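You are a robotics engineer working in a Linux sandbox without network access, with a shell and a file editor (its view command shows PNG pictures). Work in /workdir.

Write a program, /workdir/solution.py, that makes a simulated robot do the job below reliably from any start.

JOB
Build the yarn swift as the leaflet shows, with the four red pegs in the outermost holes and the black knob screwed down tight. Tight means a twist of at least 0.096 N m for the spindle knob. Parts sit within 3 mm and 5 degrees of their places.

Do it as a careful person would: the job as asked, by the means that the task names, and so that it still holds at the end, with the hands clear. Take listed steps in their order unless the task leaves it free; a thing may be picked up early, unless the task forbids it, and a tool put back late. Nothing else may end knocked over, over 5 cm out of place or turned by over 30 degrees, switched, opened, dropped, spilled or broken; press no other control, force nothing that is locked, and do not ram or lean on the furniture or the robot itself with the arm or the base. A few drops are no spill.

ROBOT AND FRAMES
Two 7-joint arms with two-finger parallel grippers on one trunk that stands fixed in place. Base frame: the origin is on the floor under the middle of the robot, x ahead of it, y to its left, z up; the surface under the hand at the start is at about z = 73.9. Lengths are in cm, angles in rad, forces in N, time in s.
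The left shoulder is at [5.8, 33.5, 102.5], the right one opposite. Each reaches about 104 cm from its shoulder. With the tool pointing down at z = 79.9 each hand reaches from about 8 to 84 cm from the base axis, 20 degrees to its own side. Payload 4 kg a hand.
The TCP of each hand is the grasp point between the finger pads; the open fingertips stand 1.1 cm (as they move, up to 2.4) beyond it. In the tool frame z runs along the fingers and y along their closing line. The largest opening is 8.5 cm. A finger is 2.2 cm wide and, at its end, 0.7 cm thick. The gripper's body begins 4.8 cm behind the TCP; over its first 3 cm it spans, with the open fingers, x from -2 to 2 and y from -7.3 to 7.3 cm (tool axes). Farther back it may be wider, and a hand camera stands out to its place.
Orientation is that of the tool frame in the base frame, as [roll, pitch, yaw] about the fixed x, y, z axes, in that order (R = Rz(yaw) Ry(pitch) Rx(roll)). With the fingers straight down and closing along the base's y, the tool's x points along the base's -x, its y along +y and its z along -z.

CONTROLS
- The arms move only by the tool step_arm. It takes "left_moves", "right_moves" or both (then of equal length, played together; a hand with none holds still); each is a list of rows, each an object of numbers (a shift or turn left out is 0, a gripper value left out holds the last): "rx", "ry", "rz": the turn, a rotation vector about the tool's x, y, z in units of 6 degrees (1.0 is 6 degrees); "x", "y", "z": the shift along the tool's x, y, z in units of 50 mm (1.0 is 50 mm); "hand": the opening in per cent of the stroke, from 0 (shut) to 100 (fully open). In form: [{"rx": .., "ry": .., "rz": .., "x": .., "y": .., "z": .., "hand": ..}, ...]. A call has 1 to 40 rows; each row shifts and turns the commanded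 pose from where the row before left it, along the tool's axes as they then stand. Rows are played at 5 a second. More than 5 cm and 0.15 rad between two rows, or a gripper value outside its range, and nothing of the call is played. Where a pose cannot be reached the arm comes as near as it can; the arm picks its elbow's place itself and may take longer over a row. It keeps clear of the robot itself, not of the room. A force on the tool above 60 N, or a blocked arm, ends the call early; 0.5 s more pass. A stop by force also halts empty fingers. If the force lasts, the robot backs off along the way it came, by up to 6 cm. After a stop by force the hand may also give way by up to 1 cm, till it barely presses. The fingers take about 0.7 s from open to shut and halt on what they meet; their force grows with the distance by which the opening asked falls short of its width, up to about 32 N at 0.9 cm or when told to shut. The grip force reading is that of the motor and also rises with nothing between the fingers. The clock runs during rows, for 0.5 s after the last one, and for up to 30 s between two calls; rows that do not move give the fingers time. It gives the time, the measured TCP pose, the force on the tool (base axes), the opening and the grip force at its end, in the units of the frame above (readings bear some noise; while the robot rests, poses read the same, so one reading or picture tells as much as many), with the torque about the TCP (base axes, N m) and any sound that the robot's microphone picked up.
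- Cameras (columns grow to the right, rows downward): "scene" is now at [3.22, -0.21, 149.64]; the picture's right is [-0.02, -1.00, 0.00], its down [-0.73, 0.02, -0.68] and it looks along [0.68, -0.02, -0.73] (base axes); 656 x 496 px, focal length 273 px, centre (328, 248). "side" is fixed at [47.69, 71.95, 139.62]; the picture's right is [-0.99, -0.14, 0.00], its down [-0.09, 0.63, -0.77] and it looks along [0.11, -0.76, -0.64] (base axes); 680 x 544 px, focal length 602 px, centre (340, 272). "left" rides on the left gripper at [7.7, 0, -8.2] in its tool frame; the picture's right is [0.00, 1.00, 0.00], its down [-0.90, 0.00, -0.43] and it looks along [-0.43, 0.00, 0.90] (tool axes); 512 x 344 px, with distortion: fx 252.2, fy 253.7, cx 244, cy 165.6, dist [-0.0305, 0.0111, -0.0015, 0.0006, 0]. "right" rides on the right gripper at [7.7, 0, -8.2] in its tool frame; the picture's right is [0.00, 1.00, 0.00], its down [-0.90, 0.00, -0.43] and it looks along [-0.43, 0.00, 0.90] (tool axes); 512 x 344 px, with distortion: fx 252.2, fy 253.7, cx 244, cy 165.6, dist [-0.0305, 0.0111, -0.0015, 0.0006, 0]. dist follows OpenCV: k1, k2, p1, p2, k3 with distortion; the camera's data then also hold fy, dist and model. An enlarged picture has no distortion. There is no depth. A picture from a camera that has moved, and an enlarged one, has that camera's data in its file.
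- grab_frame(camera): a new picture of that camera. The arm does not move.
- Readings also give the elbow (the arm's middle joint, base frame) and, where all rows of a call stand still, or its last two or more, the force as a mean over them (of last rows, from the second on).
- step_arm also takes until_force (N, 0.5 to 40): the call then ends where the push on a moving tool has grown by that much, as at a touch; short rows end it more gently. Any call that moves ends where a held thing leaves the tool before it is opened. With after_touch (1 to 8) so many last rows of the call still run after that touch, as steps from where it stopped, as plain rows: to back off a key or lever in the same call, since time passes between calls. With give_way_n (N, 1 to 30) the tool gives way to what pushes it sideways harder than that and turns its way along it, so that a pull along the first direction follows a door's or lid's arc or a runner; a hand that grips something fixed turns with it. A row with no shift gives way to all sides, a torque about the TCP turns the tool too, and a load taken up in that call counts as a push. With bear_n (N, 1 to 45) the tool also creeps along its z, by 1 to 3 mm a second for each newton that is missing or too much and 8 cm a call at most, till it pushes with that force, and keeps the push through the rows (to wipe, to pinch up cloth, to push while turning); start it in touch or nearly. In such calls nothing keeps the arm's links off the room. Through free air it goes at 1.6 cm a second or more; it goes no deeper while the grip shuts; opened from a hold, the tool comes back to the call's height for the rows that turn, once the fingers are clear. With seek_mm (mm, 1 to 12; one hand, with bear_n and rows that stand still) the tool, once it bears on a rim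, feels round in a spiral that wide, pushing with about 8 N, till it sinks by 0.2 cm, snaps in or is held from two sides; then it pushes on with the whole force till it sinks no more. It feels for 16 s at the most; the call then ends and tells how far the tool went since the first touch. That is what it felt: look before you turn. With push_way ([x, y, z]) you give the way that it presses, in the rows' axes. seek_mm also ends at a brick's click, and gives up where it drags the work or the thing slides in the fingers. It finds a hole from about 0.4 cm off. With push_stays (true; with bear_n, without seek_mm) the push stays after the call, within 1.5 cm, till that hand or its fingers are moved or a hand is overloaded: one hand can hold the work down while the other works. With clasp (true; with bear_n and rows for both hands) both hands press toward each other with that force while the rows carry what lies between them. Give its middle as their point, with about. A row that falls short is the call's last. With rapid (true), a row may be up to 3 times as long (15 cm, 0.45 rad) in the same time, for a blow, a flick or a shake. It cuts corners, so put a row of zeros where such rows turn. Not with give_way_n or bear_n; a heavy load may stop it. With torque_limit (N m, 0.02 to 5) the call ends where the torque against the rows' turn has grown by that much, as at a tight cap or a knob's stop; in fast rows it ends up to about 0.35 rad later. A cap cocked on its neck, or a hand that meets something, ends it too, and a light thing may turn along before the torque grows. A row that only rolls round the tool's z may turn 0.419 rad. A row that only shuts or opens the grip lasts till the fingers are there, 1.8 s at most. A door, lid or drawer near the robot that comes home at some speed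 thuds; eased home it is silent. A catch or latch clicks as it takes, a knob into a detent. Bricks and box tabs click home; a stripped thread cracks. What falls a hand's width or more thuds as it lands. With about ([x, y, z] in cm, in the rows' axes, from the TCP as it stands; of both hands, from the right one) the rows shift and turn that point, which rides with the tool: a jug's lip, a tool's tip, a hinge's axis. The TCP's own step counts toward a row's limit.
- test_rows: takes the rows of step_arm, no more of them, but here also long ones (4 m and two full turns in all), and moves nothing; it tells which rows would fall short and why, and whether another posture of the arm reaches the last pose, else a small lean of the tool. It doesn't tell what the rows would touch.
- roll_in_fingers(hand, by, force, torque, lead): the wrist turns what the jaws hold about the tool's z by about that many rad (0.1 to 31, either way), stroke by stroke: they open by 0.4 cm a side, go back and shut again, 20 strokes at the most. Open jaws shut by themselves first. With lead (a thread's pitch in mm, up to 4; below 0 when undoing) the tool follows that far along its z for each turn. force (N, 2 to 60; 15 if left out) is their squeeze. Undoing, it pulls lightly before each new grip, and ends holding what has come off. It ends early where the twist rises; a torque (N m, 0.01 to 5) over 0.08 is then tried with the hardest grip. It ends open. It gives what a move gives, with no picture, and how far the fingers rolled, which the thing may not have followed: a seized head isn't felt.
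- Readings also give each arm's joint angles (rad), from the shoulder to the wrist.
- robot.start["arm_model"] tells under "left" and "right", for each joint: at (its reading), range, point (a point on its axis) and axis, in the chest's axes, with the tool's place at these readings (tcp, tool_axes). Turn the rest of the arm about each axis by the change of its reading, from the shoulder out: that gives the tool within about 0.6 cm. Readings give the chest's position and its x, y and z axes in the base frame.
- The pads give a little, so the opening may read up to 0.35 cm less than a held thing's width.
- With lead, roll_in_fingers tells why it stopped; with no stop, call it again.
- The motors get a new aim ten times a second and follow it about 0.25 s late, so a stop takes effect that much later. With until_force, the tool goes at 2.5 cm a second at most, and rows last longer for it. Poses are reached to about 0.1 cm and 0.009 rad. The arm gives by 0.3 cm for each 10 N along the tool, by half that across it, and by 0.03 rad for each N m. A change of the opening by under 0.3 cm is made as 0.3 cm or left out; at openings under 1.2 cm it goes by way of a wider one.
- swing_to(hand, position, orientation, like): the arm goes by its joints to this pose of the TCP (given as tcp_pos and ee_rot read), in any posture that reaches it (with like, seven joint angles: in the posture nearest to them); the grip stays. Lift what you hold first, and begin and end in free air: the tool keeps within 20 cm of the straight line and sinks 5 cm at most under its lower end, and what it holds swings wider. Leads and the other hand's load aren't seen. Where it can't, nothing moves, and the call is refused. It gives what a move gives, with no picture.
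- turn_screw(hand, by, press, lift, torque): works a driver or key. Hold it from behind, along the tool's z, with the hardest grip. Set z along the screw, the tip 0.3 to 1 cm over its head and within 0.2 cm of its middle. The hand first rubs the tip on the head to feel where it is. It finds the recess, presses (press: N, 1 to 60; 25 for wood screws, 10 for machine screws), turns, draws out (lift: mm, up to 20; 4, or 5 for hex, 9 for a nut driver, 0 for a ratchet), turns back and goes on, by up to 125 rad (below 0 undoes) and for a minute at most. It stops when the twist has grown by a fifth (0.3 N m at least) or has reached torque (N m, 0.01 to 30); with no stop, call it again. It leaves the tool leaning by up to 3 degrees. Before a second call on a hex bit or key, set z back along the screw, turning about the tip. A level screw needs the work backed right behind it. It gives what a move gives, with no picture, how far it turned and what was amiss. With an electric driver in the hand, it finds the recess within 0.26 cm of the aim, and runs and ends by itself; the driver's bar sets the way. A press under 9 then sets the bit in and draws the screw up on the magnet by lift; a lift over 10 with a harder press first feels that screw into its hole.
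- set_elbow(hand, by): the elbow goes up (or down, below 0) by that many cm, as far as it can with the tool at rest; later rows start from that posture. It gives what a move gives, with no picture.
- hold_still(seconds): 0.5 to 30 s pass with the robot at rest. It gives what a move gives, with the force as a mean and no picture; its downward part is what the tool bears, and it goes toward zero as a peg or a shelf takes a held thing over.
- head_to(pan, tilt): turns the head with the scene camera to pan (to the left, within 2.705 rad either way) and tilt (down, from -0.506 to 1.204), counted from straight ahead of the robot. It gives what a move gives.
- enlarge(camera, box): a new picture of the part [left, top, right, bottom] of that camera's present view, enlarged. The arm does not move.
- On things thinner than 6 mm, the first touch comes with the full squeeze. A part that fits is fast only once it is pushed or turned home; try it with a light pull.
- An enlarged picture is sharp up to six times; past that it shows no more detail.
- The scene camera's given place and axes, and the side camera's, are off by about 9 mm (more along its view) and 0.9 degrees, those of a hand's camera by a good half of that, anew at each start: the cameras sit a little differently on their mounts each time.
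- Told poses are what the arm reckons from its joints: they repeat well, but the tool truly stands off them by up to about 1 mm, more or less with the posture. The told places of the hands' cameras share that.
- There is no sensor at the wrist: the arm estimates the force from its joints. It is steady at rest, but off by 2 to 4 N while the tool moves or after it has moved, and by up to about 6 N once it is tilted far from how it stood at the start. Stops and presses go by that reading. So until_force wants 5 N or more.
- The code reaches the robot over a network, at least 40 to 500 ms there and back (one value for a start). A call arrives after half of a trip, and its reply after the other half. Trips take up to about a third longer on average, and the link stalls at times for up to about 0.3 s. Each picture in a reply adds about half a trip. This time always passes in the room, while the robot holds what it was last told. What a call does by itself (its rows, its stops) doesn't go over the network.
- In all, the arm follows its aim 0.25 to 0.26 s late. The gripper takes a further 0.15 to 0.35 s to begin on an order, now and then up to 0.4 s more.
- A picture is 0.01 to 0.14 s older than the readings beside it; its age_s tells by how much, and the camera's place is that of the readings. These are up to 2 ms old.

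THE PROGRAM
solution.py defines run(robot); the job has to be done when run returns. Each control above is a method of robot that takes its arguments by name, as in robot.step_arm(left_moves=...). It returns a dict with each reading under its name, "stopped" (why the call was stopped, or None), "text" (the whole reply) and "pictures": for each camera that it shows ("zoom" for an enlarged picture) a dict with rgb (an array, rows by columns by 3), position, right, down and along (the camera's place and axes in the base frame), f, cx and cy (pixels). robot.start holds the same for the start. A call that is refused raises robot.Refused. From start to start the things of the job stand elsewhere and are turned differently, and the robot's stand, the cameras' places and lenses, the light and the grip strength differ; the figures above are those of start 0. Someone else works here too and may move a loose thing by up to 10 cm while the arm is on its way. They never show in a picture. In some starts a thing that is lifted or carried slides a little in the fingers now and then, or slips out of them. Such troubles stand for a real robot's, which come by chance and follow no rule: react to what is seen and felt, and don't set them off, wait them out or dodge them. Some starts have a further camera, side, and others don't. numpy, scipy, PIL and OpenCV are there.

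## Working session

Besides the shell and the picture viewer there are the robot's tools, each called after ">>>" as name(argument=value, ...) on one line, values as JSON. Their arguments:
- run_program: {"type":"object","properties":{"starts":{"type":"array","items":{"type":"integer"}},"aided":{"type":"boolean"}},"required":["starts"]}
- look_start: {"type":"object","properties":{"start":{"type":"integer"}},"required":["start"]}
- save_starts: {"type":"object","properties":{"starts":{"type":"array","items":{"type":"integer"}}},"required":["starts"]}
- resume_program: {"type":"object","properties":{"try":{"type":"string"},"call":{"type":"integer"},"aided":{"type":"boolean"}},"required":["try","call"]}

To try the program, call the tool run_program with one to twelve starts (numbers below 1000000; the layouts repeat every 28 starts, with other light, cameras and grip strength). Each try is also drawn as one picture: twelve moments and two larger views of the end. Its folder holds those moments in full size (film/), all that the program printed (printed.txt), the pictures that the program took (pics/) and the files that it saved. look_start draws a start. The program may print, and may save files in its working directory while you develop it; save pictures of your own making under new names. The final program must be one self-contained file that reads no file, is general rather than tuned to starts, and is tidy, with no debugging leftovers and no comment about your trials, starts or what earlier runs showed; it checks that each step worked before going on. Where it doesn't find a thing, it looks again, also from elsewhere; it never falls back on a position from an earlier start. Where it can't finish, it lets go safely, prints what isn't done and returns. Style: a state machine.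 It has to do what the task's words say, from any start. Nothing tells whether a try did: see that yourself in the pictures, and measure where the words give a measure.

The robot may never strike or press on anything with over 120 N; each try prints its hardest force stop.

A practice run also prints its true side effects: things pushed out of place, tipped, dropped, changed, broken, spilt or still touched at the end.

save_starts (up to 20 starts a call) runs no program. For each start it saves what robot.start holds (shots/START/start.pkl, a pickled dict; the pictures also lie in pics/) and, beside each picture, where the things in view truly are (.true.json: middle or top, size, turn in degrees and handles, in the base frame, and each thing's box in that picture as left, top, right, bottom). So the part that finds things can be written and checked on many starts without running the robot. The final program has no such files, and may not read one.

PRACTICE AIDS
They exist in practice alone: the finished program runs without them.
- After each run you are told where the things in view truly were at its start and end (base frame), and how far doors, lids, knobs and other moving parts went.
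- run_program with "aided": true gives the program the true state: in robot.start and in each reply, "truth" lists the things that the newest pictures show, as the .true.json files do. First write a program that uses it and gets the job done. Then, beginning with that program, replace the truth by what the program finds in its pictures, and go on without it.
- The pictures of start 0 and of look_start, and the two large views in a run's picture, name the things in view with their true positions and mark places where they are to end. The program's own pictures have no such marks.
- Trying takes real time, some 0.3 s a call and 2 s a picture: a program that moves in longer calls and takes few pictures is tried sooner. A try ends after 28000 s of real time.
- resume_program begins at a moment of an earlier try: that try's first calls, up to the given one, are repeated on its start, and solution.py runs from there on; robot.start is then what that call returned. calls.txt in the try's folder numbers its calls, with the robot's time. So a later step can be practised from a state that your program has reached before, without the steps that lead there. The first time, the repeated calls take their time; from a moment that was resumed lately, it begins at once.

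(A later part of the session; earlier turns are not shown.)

```bash
cd /workdir && ls && ls src dev && wc -l src/*.py
```

```text
__pycache__
dev
pics
runs
shots
solution.py
src
start0
trace.txt
dev:
_all.py
base.py
cal_010_start1.pkl
cal_010_start10.pkl
cal_010_start12.pkl
cal_010_start13.pkl
cal_010_start2.pkl
cal_010_start7.pkl
cal_012_start11.pkl
cal_012_start14.pkl
cal_012_start15.pkl
cal_012_start16.pkl
cal_012_start17.pkl
cal_012_start19.pkl
cal_012_start3.pkl
cal_012_start4.pkl
cal_012_start5.pkl
cal_012_start6.pkl
cal_012_start8.pkl
cal_012_start9.pkl
cal_013_start0.pkl
cal_013_start3.pkl
cal_013_start8.pkl
debug.py
e1.py
e10.py
e2.py
e3.py
e4.py
e5.py
e6.py
e7.py
e8.py
e9.py
fits_016_start3.pkl
fits_016_start9.pkl
gv.py
h.py
lay.py
lg.py
list.py
m.png
m0.png
m1.png
mk.sh
mont.py
p1.py
pic.py
r1.py
refit.py
replay.py
src_016
src_old
t1.py
t10.py
t11.py
t2.py
t3.py
t4.py
t5.py
t6.py
t7.py
t8.py
t9.py
tt.py
v1.py
v2.py
v3.py
x1.py

src:
a_geom.py
b_parts.py
c_fit.py
d_calib.py
e_find.py
f_arm.py
g_plan.py
h_job.py
  114 src/a_geom.py
  219 src/b_parts.py
  188 src/c_fit.py
   44 src/d_calib.py
  208 src/e_find.py
  110 src/f_arm.py
  119 src/g_plan.py
  501 src/h_job.py
 1503 total
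```

```bash
cd /workdir && cat src/a_geom.py src/b_parts.py
```

```text
"""Builds the yarn swift: collar, pale arm, dark arm, knob, then the four pegs.

The head camera finds the parts; the hand cameras, calibrated on the arms of
the kit, measure them closely by fitting their outlines to the pictures.  Each
pick and each placement is planned for reach and clearance and then checked.
Lengths are in cm and angles in rad; a pose is a 4 x 4 matrix in the base frame.
"""
import copy
import enum
import itertools
from typing import NamedTuple

import cv2
import numpy as np
from scipy.spatial import ConvexHull
from scipy.spatial.transform import Rotation

DEG = np.pi / 180
UP = np.array([0.0, 0.0, 1.0])


class Setback(Exception):
    """A step did not work; the robot looks round anew and takes it up again."""


# ---------------------------------------------------------------- geometry

def turn(vector):
    return Rotation.from_rotvec(vector).as_matrix()


def turn_vector(axes):
    return Rotation.from_matrix(axes).as_rotvec()


def pose(place=(0, 0, 0), axes=np.eye(3)):
    matrix = np.eye(4)
    matrix[:3, :3], matrix[:3, 3] = axes, place
    return matrix


def carried(matrix, points):
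    return np.asarray(points) @ matrix[:3, :3].T + matrix[:3, 3]


def seen_from(frame, placed):
    return np.linalg.inv(frame) @ placed


def level(angle):
    return np.array([np.cos(angle), np.sin(angle), 0.0])


def bearing(vector):
    return np.arctan2(vector[1], vector[0])


def nearest(angle, to, period=2 * np.pi):
    return to + (angle - to + period / 2) % period - period / 2


def length(vectors):
    return np.linalg.norm(vectors, axis=-1)


def line(start, end, spacing):
    return np.linspace(start, end, int(length(np.subtract(end, start)) / spacing) + 2)


def around(point, reach):
    return point + reach * np.vstack([np.eye(3), -np.eye(3)])


def ring(radius, height, count=48):
    angles = np.arange(count) * 2 * np.pi / count
    return np.c_[radius * np.cos(angles), radius * np.sin(angles), np.full(count, height)]


def tool_axes(heading, lean):
    """Fingers down, the camera looking toward `heading`; `lean` swings the fingertips that way."""
    return turn(UP * heading) @ turn([0, np.pi - lean, 0])


class Solid:
    """A convex body, given by its corners."""

    def __init__(self, corners):
        self.corners = np.asarray(corners, float)
        self.planes = np.unique(ConvexHull(self.corners).equations.round(6), axis=0)

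    def blocks(self, eye, points, margin=0.0, beyond=1.0):
        """Which lines of sight from the eye to the points pass through the body."""
        outside = self.planes[:, :3] @ eye + self.planes[:, 3] - margin
        rate = (points - eye) @ self.planes[:, :3].T
        crossing = -outside / np.where(abs(rate) < 1e-9, 1e-9, rate)
        enters = np.where(rate < -1e-9, crossing, 0).max(1)
        leaves = np.where(rate < -1e-9, beyond, crossing).min(1)
        return enters < leaves


def solve(errors, spread, start=None, rounds=3):
    """Robust least squares: `errors` come in units of their noise, `spread` is each unknown's prior."""
    spread = np.asarray(spread, float)
    unknowns = np.zeros(len(spread)) if start is None else np.array(start, float)
    free = np.flatnonzero(spread)
    for _ in range(rounds):
        error, weight = errors(unknowns)
        steps = np.eye(len(spread))[free] * 1e-4
        slopes = np.array([errors(unknowns + step)[0] - error for step in steps]) / 1e-4
        weighted = slopes * weight / (1 + error ** 2)
        prior = spread[free] ** -2
        unknowns[free] -= np.linalg.solve(weighted @ slopes.T + np.diag(prior),
                                          weighted @ error + prior * unknowns[free])
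    return unknowns


# ---------------------------------------------------------------- the kit, at its nominal size

BAR_LENGTH, BAR_WIDTH, BAR_HEIGHT = 42.0, 3.05, 1.72
HOLE_PLACES, HOLE_RADIUS, BORE_RADIUS, NOTCH = (11.46, 15.28, 19.1), 0.508, 0.468, 1.6
FOOT_RADIUS, FOOT_HEIGHT, SPINDLE_TOP = 7.17, 2.26, 6.98
COLLAR_HEIGHT, KNOB_HEIGHT, PEG_HEIGHT, TENON = 1.52, 2.89, 8.56, 1.23

# Turned parts: convex pieces, each a list of (radius, height) from the bottom up.
PROFILES = {
    "foot": [[(FOOT_RADIUS, 0.58), (FOOT_RADIUS, 1.86), (6.8, FOOT_HEIGHT)],
             [(0.38, FOOT_HEIGHT), (0.38, SPINDLE_TOP)]],
    "collar": [[(1.585, 0), (1.63, 0.05), (1.63, 1.47), (1.585, COLLAR_HEIGHT)]],
    "knob": [[(1.04, 0), (1.04, 1.53)], [(1.58, 1.53), (1.58, 2.6), (1.31, KNOB_HEIGHT)]],
    "peg": [[(0.35, 0), (0.48, 0.15), (0.48, TENON)], [(0.868, TENON), (0.727, 7.2)],
            [(0.727, 7.2), (0.895, 7.62), (0.858, 8.16), (0.49, PEG_HEIGHT)]],
    "stand": [[(3.1, -0.2), (3.1, TENON)]],  # a peg's share of the block that it comes in
}


class Part:
    """One thing of the kit; its origin is the middle of its underside."""

    def __init__(self, kind, placed, scale):
        self.kind, self.pose, self.scale = kind, placed, scale
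        self.quality = 0.0

    @property
    def place(self):
        return self.pose[:3, 3]

    @property
    def axis(self):
        return self.pose[:3, 2]

    @property
    def middle(self):
        return self.world(UP * self.height / 2)

    @property
    def upright(self):
        return self.axis[2] > 0.99

    @property
    def shape(self):
        """Points all over its outside."""
        return self.world(self.skin)

    def at(self, placed):
        twin = copy.copy(self)
        twin.pose = placed
        return twin

    def world(self, points):
        return carried(self.pose, np.asarray(points) * self.scale)

    def local(self, points):
        return carried(np.linalg.inv(self.pose), points) / self.scale

    def moved(self, shift=(0, 0, 0), spin=np.eye(3), about=np.zeros(3)):
        return self.at(pose(about + shift - spin @ about, spin) @ self.pose)

    def hides(self, eye, points):
        eye, points = self.local(eye), self.local(points)
        return np.any([solid.blocks(eye, points, 0.15) for solid in self.solids], axis=0)


class Turned(Part):
    """The foot, the collar, the knob or a peg."""
    SOLIDS = {kind: [Solid(np.vstack([ring(*point) for point in piece])) for piece in pieces]
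              for kind, pieces in PROFILES.items()}

    def __init__(self, kind, placed, scale):
        super().__init__(kind, placed, scale)
        self.solids, self.height = self.SOLIDS[kind], PROFILES[kind][-1][-1][1]
        rings = [ring(radius, height, 8 + int(5 * radius)) for piece in PROFILES[kind]
                 for lower, upper in zip(piece, piece[1:]) for radius, height in line(lower, upper, 1.5)]
        self.skin = self.focus = np.vstack([np.zeros(3), *rings])

    def columns(self):
        """What it takes up, seen from above: rows of two end points, a radius and the height of the top."""
        return [[*self.world(UP * piece[0][1])[:2], *self.world(UP * piece[-1][1])[:2],
                 max(piece)[0] * self.scale, self.world(solid.corners)[:, 2].max()]
                for piece, solid in zip(PROFILES[self.kind], self.solids)]

    def headings(self):
        """The headings with which a hand can hold it, its axis lying flat between the pads."""
        if abs(self.axis[2]) > 0.99:
            return np.arange(36) * 10 * DEG
        return bearing(self.axis) + np.array([0, np.pi])

    def outline(self, view):
        """Points on the edges that the view should show, and the edges' directions."""
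        eye = self.local(view.eye)
        points, tangents = [], []
        for solid in self.solids:
            pixels = view.project(self.world(solid.corners)).astype(np.float32)
            order = cv2.convexHull(pixels, returnPoints=False).ravel()
            order = np.r_[order, order[0]]
            run = np.r_[0, np.cumsum(length(np.diff(pixels[order], axis=0)))]
            marks = np.linspace(0, run[-1], int(np.clip(run[-1] / 4, 24, 140)), endpoint=False)
            side = np.searchsorted(run, marks, "right") - 1
            first, step = solid.corners[order[side]], np.diff(solid.corners[order], axis=0)[side]
            rim = first + step * ((marks - run[side]) / np.diff(run)[side])[:, None]
            free = np.ones(len(rim), bool)
            for other in self.solids:
                if other is not solid:
                    free &= ~other.blocks(eye, rim, 0.02, beyond=9.0)
            points.append(rim[free])
            tangents.append(step[free])
        if self.kind == "collar" and not 0 < eye[2] < COLLAR_HEIGHT:
            bore = ring(BORE_RADIUS, COLLAR_HEIGHT - 0.05 if eye[2] > 0 else 0.05, 36)
            points.append(bore)
            tangents.append(np.cross(UP, bore))
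        if self.kind == "peg" and eye[2] - PEG_HEIGHT > 0.4 * length(eye[:2]):
            crown = ring(0.49, PEG_HEIGHT, 30)
            points.append(crown)
            tangents.append(np.cross(UP, crown))
        return np.vstack(points), np.vstack(tangents)


class Bar(Part):
    """One of the two arms, along its x axis: "pale" is notched above, "dark" below."""
    height = BAR_HEIGHT
    solids = [Solid(list(itertools.product((-BAR_LENGTH / 2, BAR_LENGTH / 2),
                                           (-BAR_WIDTH / 2, BAR_WIDTH / 2), (0, BAR_HEIGHT))))]
    holes = np.array([(side * x, 0, BAR_HEIGHT) for side in (-1, 1) for x in HOLE_PLACES])
    skin = np.vstack([line(corner, corner * (-1, 1, 1), 1.0) for corner in solids[0].corners[:4]])
    focus = solids[0].corners * (0.15, 1, 1)

    @property
    def heading(self):
        return bearing(self.pose[:3, 0])

    def columns(self):
        stops = self.world(line((0.5 - BAR_LENGTH / 2, 0, BAR_HEIGHT), (BAR_LENGTH / 2 - 0.5, 0, BAR_HEIGHT), 15))
        return [[*start[:2], *end[:2], BAR_WIDTH / 2 * self.scale, max(start[2], end[2])]
                for start, end in zip(stops, stops[1:])]

    def headings(self):
        return self.heading + np.array([0, np.pi])

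    def outline(self, view):
        eye = self.local(view.eye)
        x, y = BAR_LENGTH / 2, BAR_WIDTH / 2
        faces = [((end * x, 0.2 - y), (end * x, y - 0.2), end * eye[0] - x) for end in (-1, 1)]
        faces += [((end * (NOTCH + 0.3), side * y), (end * (x - 0.2), side * y), side * eye[1] - y)
                  for end in (-1, 1) for side in (-1, 1)]
        edges = [ring(HOLE_RADIUS, 0) + hole for hole in self.holes]
        edges.append(ring(BORE_RADIUS, BAR_HEIGHT / 2 if self.kind == "pale" else BAR_HEIGHT))
        on_rings = sum(map(len, edges))
        for start, end, before in faces:
            if before > 0:
                edges.append(line((*start, 0), (*end, 0), 0.2))
            if not 0 < before < 0.15 * eye[2]:
                edges.append(line((*start, BAR_HEIGHT), (*end, BAR_HEIGHT), 0.2))
        points, tangents = np.vstack(edges), np.vstack([np.gradient(edge, axis=0) for edge in edges])
        pixels_apart = np.where(np.arange(1, len(points)) < on_rings, 2.5, 10)
        run = np.cumsum(length(np.diff(view.project(self.world(points)), axis=0)) / pixels_apart)
        spaced = np.flatnonzero(np.diff(run // 1)) + 1
        return points[spaced], tangents[spaced]


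def new_part(kind, placed, scale):
    return (Turned if kind in PROFILES else Bar)(kind, placed, scale)


# ---------------------------------------------------------------- the gripper

PAD = 1.1  # half the width of a finger

# For each kind: the height at which it is held, its width there, and how far the fingertips go past that.
GRIPS = {"foot": (5.0, 0.76, 2.0), "collar": (0.76, 3.26, 0.5), "knob": (2.07, 3.16, 0.7), "peg": (4.4, 1.6, 2.0),
         "pale": (0.86, BAR_WIDTH, 0.5), "dark": (0.86, BAR_WIDTH, 0.5)}
BAR_GRIP = 3.3  # an arm is held this far from its middle, so that the camera sees the spindle's hole


def fingertip(opening):
    """How far the fingertips stand beyond the TCP."""
    return np.sqrt(5.715 ** 2 - ((opening - 1.25) / 2) ** 2) - 3.315


def gripper_pieces(opening):
    """Half of the hand as prisms along the tool's x: (x from, x to, outline in y and z)."""
    pad, tip = opening / 2, fingertip(opening)
    return [
        (-PAD, PAD, [(pad, tip - 3.75), (pad, tip), (pad + 0.75, tip), (pad + 0.75, tip - 3.75)]),
        (-0.8, 0.8, [(pad + 0.7, tip - 4), (pad + 0.7, tip - 0.6), (pad + 1.4, tip - 0.6),
                     (pad + 1.7, tip - 4)]),
        (-1.5, 1.5, [(pad + 0.3, tip - 5.6), (pad + 0.3, tip - 3.6), (pad + 1.8, tip - 3.6),
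                     (pad + 3.1, tip - 4.3), (7.0, -6.6), (7.0, -8)]),
        (-2.0, 2.0, [(0, -8), (0, -4.8), (3.8, -4.8), (3.8, -8)]),
        (-3.8, 3.8, [(0, -15), (0, -7.5), (3.8, -7.5), (3.8, -15)]),
        (-5.6, -3.0, [(0, -12.3), (0, -8.5), (1.5, -8.5), (1.5, -12.3)]),
        (6.5, 10.1, [(0, -11.7), (0, -8), (1.5, -8), (1.5, -11.7)]),
        (-4.6, 8.1, [(0, -24), (0, -13.8), (5, -13.8), (5, -24)]),
    ]


def gripper_skin(opening):
    """Points all over the hand, in the tool's frame."""
    return np.array([(x, side * y, z) for back, front, outline in gripper_pieces(opening) for side in (-1, 1)
                     for start, end in zip(outline, outline[1:] + outline[:1])
                     for y, z in line(start, end, 1.6)[1:] if z > -18
                     for x in np.linspace(back, front, int((front - back) / 1.6) + 2)])


class Fingers:
    """The fingers of a hand, as something that stands in its camera's way."""

    def __init__(self, tool, opening):
        self.to_tool = np.linalg.inv(tool)
        self.solids = [Solid([(x, side * y, z) for x in (back, front) for y, z in outline])
                       for back, front, outline in gripper_pieces(opening)[:4] for side in (-1, 1)]

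    def hides(self, eye, points):
        eye, points = carried(self.to_tool, eye), carried(self.to_tool, points)
        return np.any([solid.blocks(eye, points, 0.06) for solid in self.solids], axis=0)
```

```bash
cd /workdir && cat src/c_fit.py src/d_calib.py
```

```text
# ---------------------------------------------------------------- pictures and outline fitting

class View:
    """A picture without distortion, with its camera and what stands in its way."""

    def __init__(self, picture, camera):
        axes = np.c_[picture["right"], picture["down"], picture["along"]]
        self.told = pose(picture["position"], Rotation.from_matrix(axes).as_matrix())
        self.focal, self.centre = picture["f"], np.array([picture["cx"], picture["cy"]])
        self.rgb = np.sqrt(cv2.GaussianBlur(picture["rgb"].astype(np.float32) ** 2, (0, 0), 0.8))
        self.size = np.array(self.rgb.shape[1::-1])
        self.camera, self.hidden_by = camera, camera.hidden_by

    @property
    def frame(self):
        return self.told @ self.camera.error

    @property
    def eye(self):
        return self.frame[:3, 3]

    def depth(self, points):
        return (points - self.eye) @ self.frame[:3, 2]

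    def project(self, points, frame=None):
        frame = self.frame if frame is None else frame
        seen = (points - frame[:3, 3]) @ frame[:3, :3]
        return seen[..., :2] / np.maximum(seen[..., 2:], 0.5) * self.focal + self.centre

    def on_plane(self, pixels, height):
        flat = (np.asarray(pixels, float) - self.centre) / self.focal
        rays = flat @ self.frame[:3, :2].T + self.frame[:3, 2]
        return self.eye + rays * (height - self.eye[2]) / np.minimum(rays[..., 2:], -1e-3)

    def sample(self, pixels, image=None):
        return cv2.remap(self.rgb if image is None else image, pixels.astype(np.float32), None,
                         cv2.INTER_LINEAR, borderMode=cv2.BORDER_REPLICATE)

    def shows(self, points, hidden_by=()):
        pixels = self.project(points)
        shown = (self.depth(points) > 3) & np.all((pixels > 3) & (pixels < self.size - 4), axis=1)
        for thing in (*self.hidden_by, *hidden_by):
            if shown.any():
                shown[shown] = ~thing.hides(self.eye, points[shown])
        return shown


class Camera:
    """A camera of the robot; `error` is how it truly sits against its told pose."""

    def __init__(self, robot, name):
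        self.robot, self.name = robot, name
        self.error, self.hidden_by = np.eye(4), []
        self.lens = View(robot.start["pictures"][name], self)
        self.told = self.lens.told

    def look(self, points=None):
        """A new view: the whole, or enlarged to show these points."""
        size = self.lens.size
        corner, span = np.zeros(2), size
        if points is not None:
            pixels = np.clip(self.lens.project(points, self.told @ self.error), 0, size)
            span = size * np.clip(1.25 * max(np.ptp(pixels, axis=0) / size) + 0.04, 1 / 6, 1)
            corner = np.clip((pixels.min(0) + pixels.max(0) - span) / 2, 0, size - span)
        box = [int(edge) for edge in (*corner, *(corner + span))]
        view = View(self.robot.enlarge(camera=self.name, box=box)["pictures"]["zoom"], self)
        self.told = view.told
        return view


class Edges:
    """The visible outline of a part in one view, and where the picture has edges near it."""
    CONTRAST = 1.5  # grey levels a pixel

    def __init__(self, part, view, hidden_by):
        points, tangents = part.outline(view)
        shown = view.shows(part.world(points), hidden_by)
        self.view, self.points = view, points[shown]
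        self.world = part.world(self.points)
        self.pixels = view.project(self.world)
        along = view.project(part.world(self.points + 0.01 * tangents[shown])) - self.pixels
        self.normals = along[:, ::-1] * (1, -1) / np.maximum(length(along), 1e-9)[:, None]
        self.grain = view.depth(self.world) / view.focal  # cm a pixel
        self.noise = np.maximum(0.5, (0.04 if part.kind == "knob" else 0.02) / self.grain)

    def support(self, motions, trials, coarseness):
        """How well each trial, a mix of the outline's motions, lays it on edges of the right direction."""
        shrink = float(min(1, np.median(self.grain) / coarseness))
        image = cv2.resize(self.view.rgb, None, fx=shrink, fy=shrink, interpolation=cv2.INTER_AREA)
        du, dv = np.gradient(image, axis=1), np.gradient(image, axis=0)
        uu, uv, vv = (du * du).sum(2), (du * dv).sum(2), (dv * dv).sum(2)
        whole = uu + vv + 4 * self.CONTRAST ** 2
        shares = [(c * c * uu + 2 * c * s * uv + s * s * vv) / whole for c, s, _ in ring(1, 0, 24)[:12]]
        maps = np.array([cv2.GaussianBlur(np.pad(share ** 4, 1), (0, 0), 0.8) for share in shares])
        bins = np.rint(np.arctan2(*self.normals.T[::-1]) * 12 / np.pi).astype(int) % 12
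        total, stride = np.zeros(len(trials)), len(bins) // 100 + 1
        for index in range(0, len(bins), stride):
            pixels = self.view.project(self.world[index] + trials @ motions[:, index])
            u, v = np.clip((pixels + 0.5) * shrink + 1, 0, np.array(image.shape[1::-1]) + 1).astype(int).T
            total += maps[bins[index], v, u]
        return total * stride

    def match(self, reach):
        """Finds, across the outline, the likeliest edge within `reach` cm."""
        width = np.maximum(reach / self.grain, 3 * self.noise + 0.5)
        steps = np.arange(-int(width.max()) - 2, int(width.max()) + 3)
        spots = self.pixels[:, None] + steps[:, None] * self.normals[:, None]
        sideways = self.normals[:, None, ::-1] * (1.5, -1.5)
        left, right = self.view.sample(spots + sideways), self.view.sample(spots - sideways)
        light = (left ** 2 + right ** 2 + self.view.sample(spots) ** 2) / 3  # a lens blurs light, not grey levels
        across = length(np.gradient(light, axis=1)) / np.sqrt(4 * light.mean((1, 2)) + 1)[:, None]
        peak = (across[:, 1:-1] > across[:, :-2]) & (across[:, 1:-1] >= across[:, 2:])
        peak &= (across > np.maximum(self.CONTRAST, length(left - right) / 2))[:, 1:-1]
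        merit = peak * np.sqrt(across[:, 1:-1]) * np.maximum(0, 1.2 - (steps[1:-1] / width[:, None]) ** 2)
        rows, best = np.arange(len(merit)), merit.argmax(1) + 1
        before, top, after = (across[rows, best + k] for k in (-1, 0, 1))
        offset = steps[best] + 0.5 * (after - before) / np.maximum(2 * top - before - after, 1e-6)
        self.found = merit.max(1) > 0
        self.targets = self.pixels + np.where(self.found, offset, 0)[:, None] * self.normals
        return self

    def errors(self, part):
        miss = self.view.project(part.world(self.points)) - self.targets
        return (miss * self.normals).sum(1) / self.noise


def likely_changes(outlines, moved, spread, count):
    """Searches a grid over all that `spread` allows for the few best changes of pose."""
    motions = [np.array([moved(step).world(edges.points) - edges.world for step in np.diag(spread) * 1e-3]) * 1e3
               for edges in outlines]
    across = np.hstack([((edges.view.project(edges.world + motion * 1e-3) - edges.pixels) * edges.normals).sum(2)
                        * edges.grain * 1e3 for edges, motion in zip(outlines, motions)])
    sizes, ways = np.linalg.eigh(across @ across.T / across.shape[1])
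    sizes = np.sqrt(np.maximum(sizes, 1e-12))
    coarseness = max(0.04, 0.7 * np.median(outlines[0].grain))
    while np.prod(2 * (2.5 * sizes // coarseness) + 1) > 30000:
        coarseness *= 1.15
    grid = np.stack(np.meshgrid(*[np.arange(-n, n + 1) for n in 2.5 * sizes // coarseness]), -1).reshape(-1, 6)
    grid = grid[length(grid * coarseness / sizes) < 2.7]
    trials = (grid * coarseness / sizes) @ ways.T
    score = sum(edges.support(motion, trials, coarseness * 1.2) for edges, motion in zip(outlines, motions))
    best = []
    while len(best) < count and score.max() > 0:
        best.append(trials[score.argmax()] * spread)
        score[length(grid - grid[score.argmax()]) < 2.5] = 0
    return best


def fit(part, views, shift, tilt=(0, 0, 0), axes=np.eye(3), about=None, hidden_by=(), tries=3):
    """The part, moved so that its outline lies on the views' edges; the share that does is its quality.

    `shift` and `tilt` tell how far it may be off along and about `axes`, which stand at `about`.
    """
    about = part.middle if about is None else about
    spread = np.r_[shift, tilt]

    def moved(change):
        return part.moved(axes @ change[:3], turn(axes @ change[3:]), about)

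    def outlines(change):
        every = [Edges(moved(change), view, hidden_by) for view in views]
        return [edges for edges in every if len(edges.points) >= 12]

    def refined(change):
        for width in (0.2, 0.14, 0.1, 0.06, 0.06):
            matches = [edges.match(width) for edges in outlines(change)]
            if not matches:
                return 0.0, change
            found, ease = np.concatenate([edges.found for edges in matches]), width / 0.06

            def errors(trial):
                there = moved(trial)
                return np.concatenate([edges.errors(there) for edges in matches]) / ease, found * 0.2 * ease ** 2

            change = solve(errors, spread, change, rounds=2)
        return np.mean(found / (1 + (errors(change)[0] / 2) ** 4)), change

    def merit(outcome):
        return outcome[0] - 0.01 * np.sum((outcome[1] / np.maximum(spread, 1e-9)) ** 2)

    first = outlines(np.zeros(6))
    starts = [np.zeros(6)] + (likely_changes(first, moved, spread, tries) if first and tries else [])
    quality, change = max(map(refined, starts), key=merit)
    result = moved(change)
    result.quality = float(quality)
    return result


# ---------------------------------------------------------------- calibration

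def calibrate_hand(camera, seen, bar):
    """Sets the camera's error so that the edges seen in its views agree on the bar.

    Returns the bar with its true scale; its quality is the worst view's agreement.
    """
    found = np.concatenate([edges.found for edges in seen])

    def adjusted(change):
        camera.error = pose(change[:3], turn(change[3:6]))
        there = bar.moved(change[6:9], turn(UP * change[9]), bar.place)
        there.scale = bar.scale * (1 + change[10])
        return there

    change = np.zeros(11)
    for ease in (60, 20, 6, 2):
        def errors(trial):
            there = adjusted(trial)
            return np.concatenate([edges.errors(there) for edges in seen]) / ease, found * 0.04 * ease ** 2

        change = solve(errors, [0.4, 0.4, 0.8] + [0.5 * DEG] * 3 + [2, 2, 2, 3 * DEG, 0.04], change)
    result = adjusted(change)
    result.quality = float(min(np.mean(abs(edges.errors(result)[edges.found]) < 4) for edges in seen))
    return result


def calibrate_head(view, sightings, bars):
    """Sets the camera's error so that the bars, as it saw them, come to lie where the hands measured them."""
    pixels = view.project(np.vstack([sighting.world(Bar.holes) for sighting in sightings]))
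    holes = np.vstack([bar.world(Bar.holes * np.sign(np.cos(bar.heading - sighting.heading) * np.r_[1, 0, 0] + UP))
                       for bar, sighting in zip(bars, sightings)])

    def errors(change):
        frame = view.told @ pose(change[:3], turn(change[3:]))
        miss = (view.project(holes, frame) - pixels) * view.depth(holes)[:, None] / view.focal
        return miss.ravel() / ease, ease ** 2 * 30

    change = None
    for ease in (3, 0.3):
        change = solve(errors, [0.6, 0.6, 1.2] + [0.6 * DEG] * 3, change)
    view.camera.error = pose(change[:3], turn(change[3:]))
```

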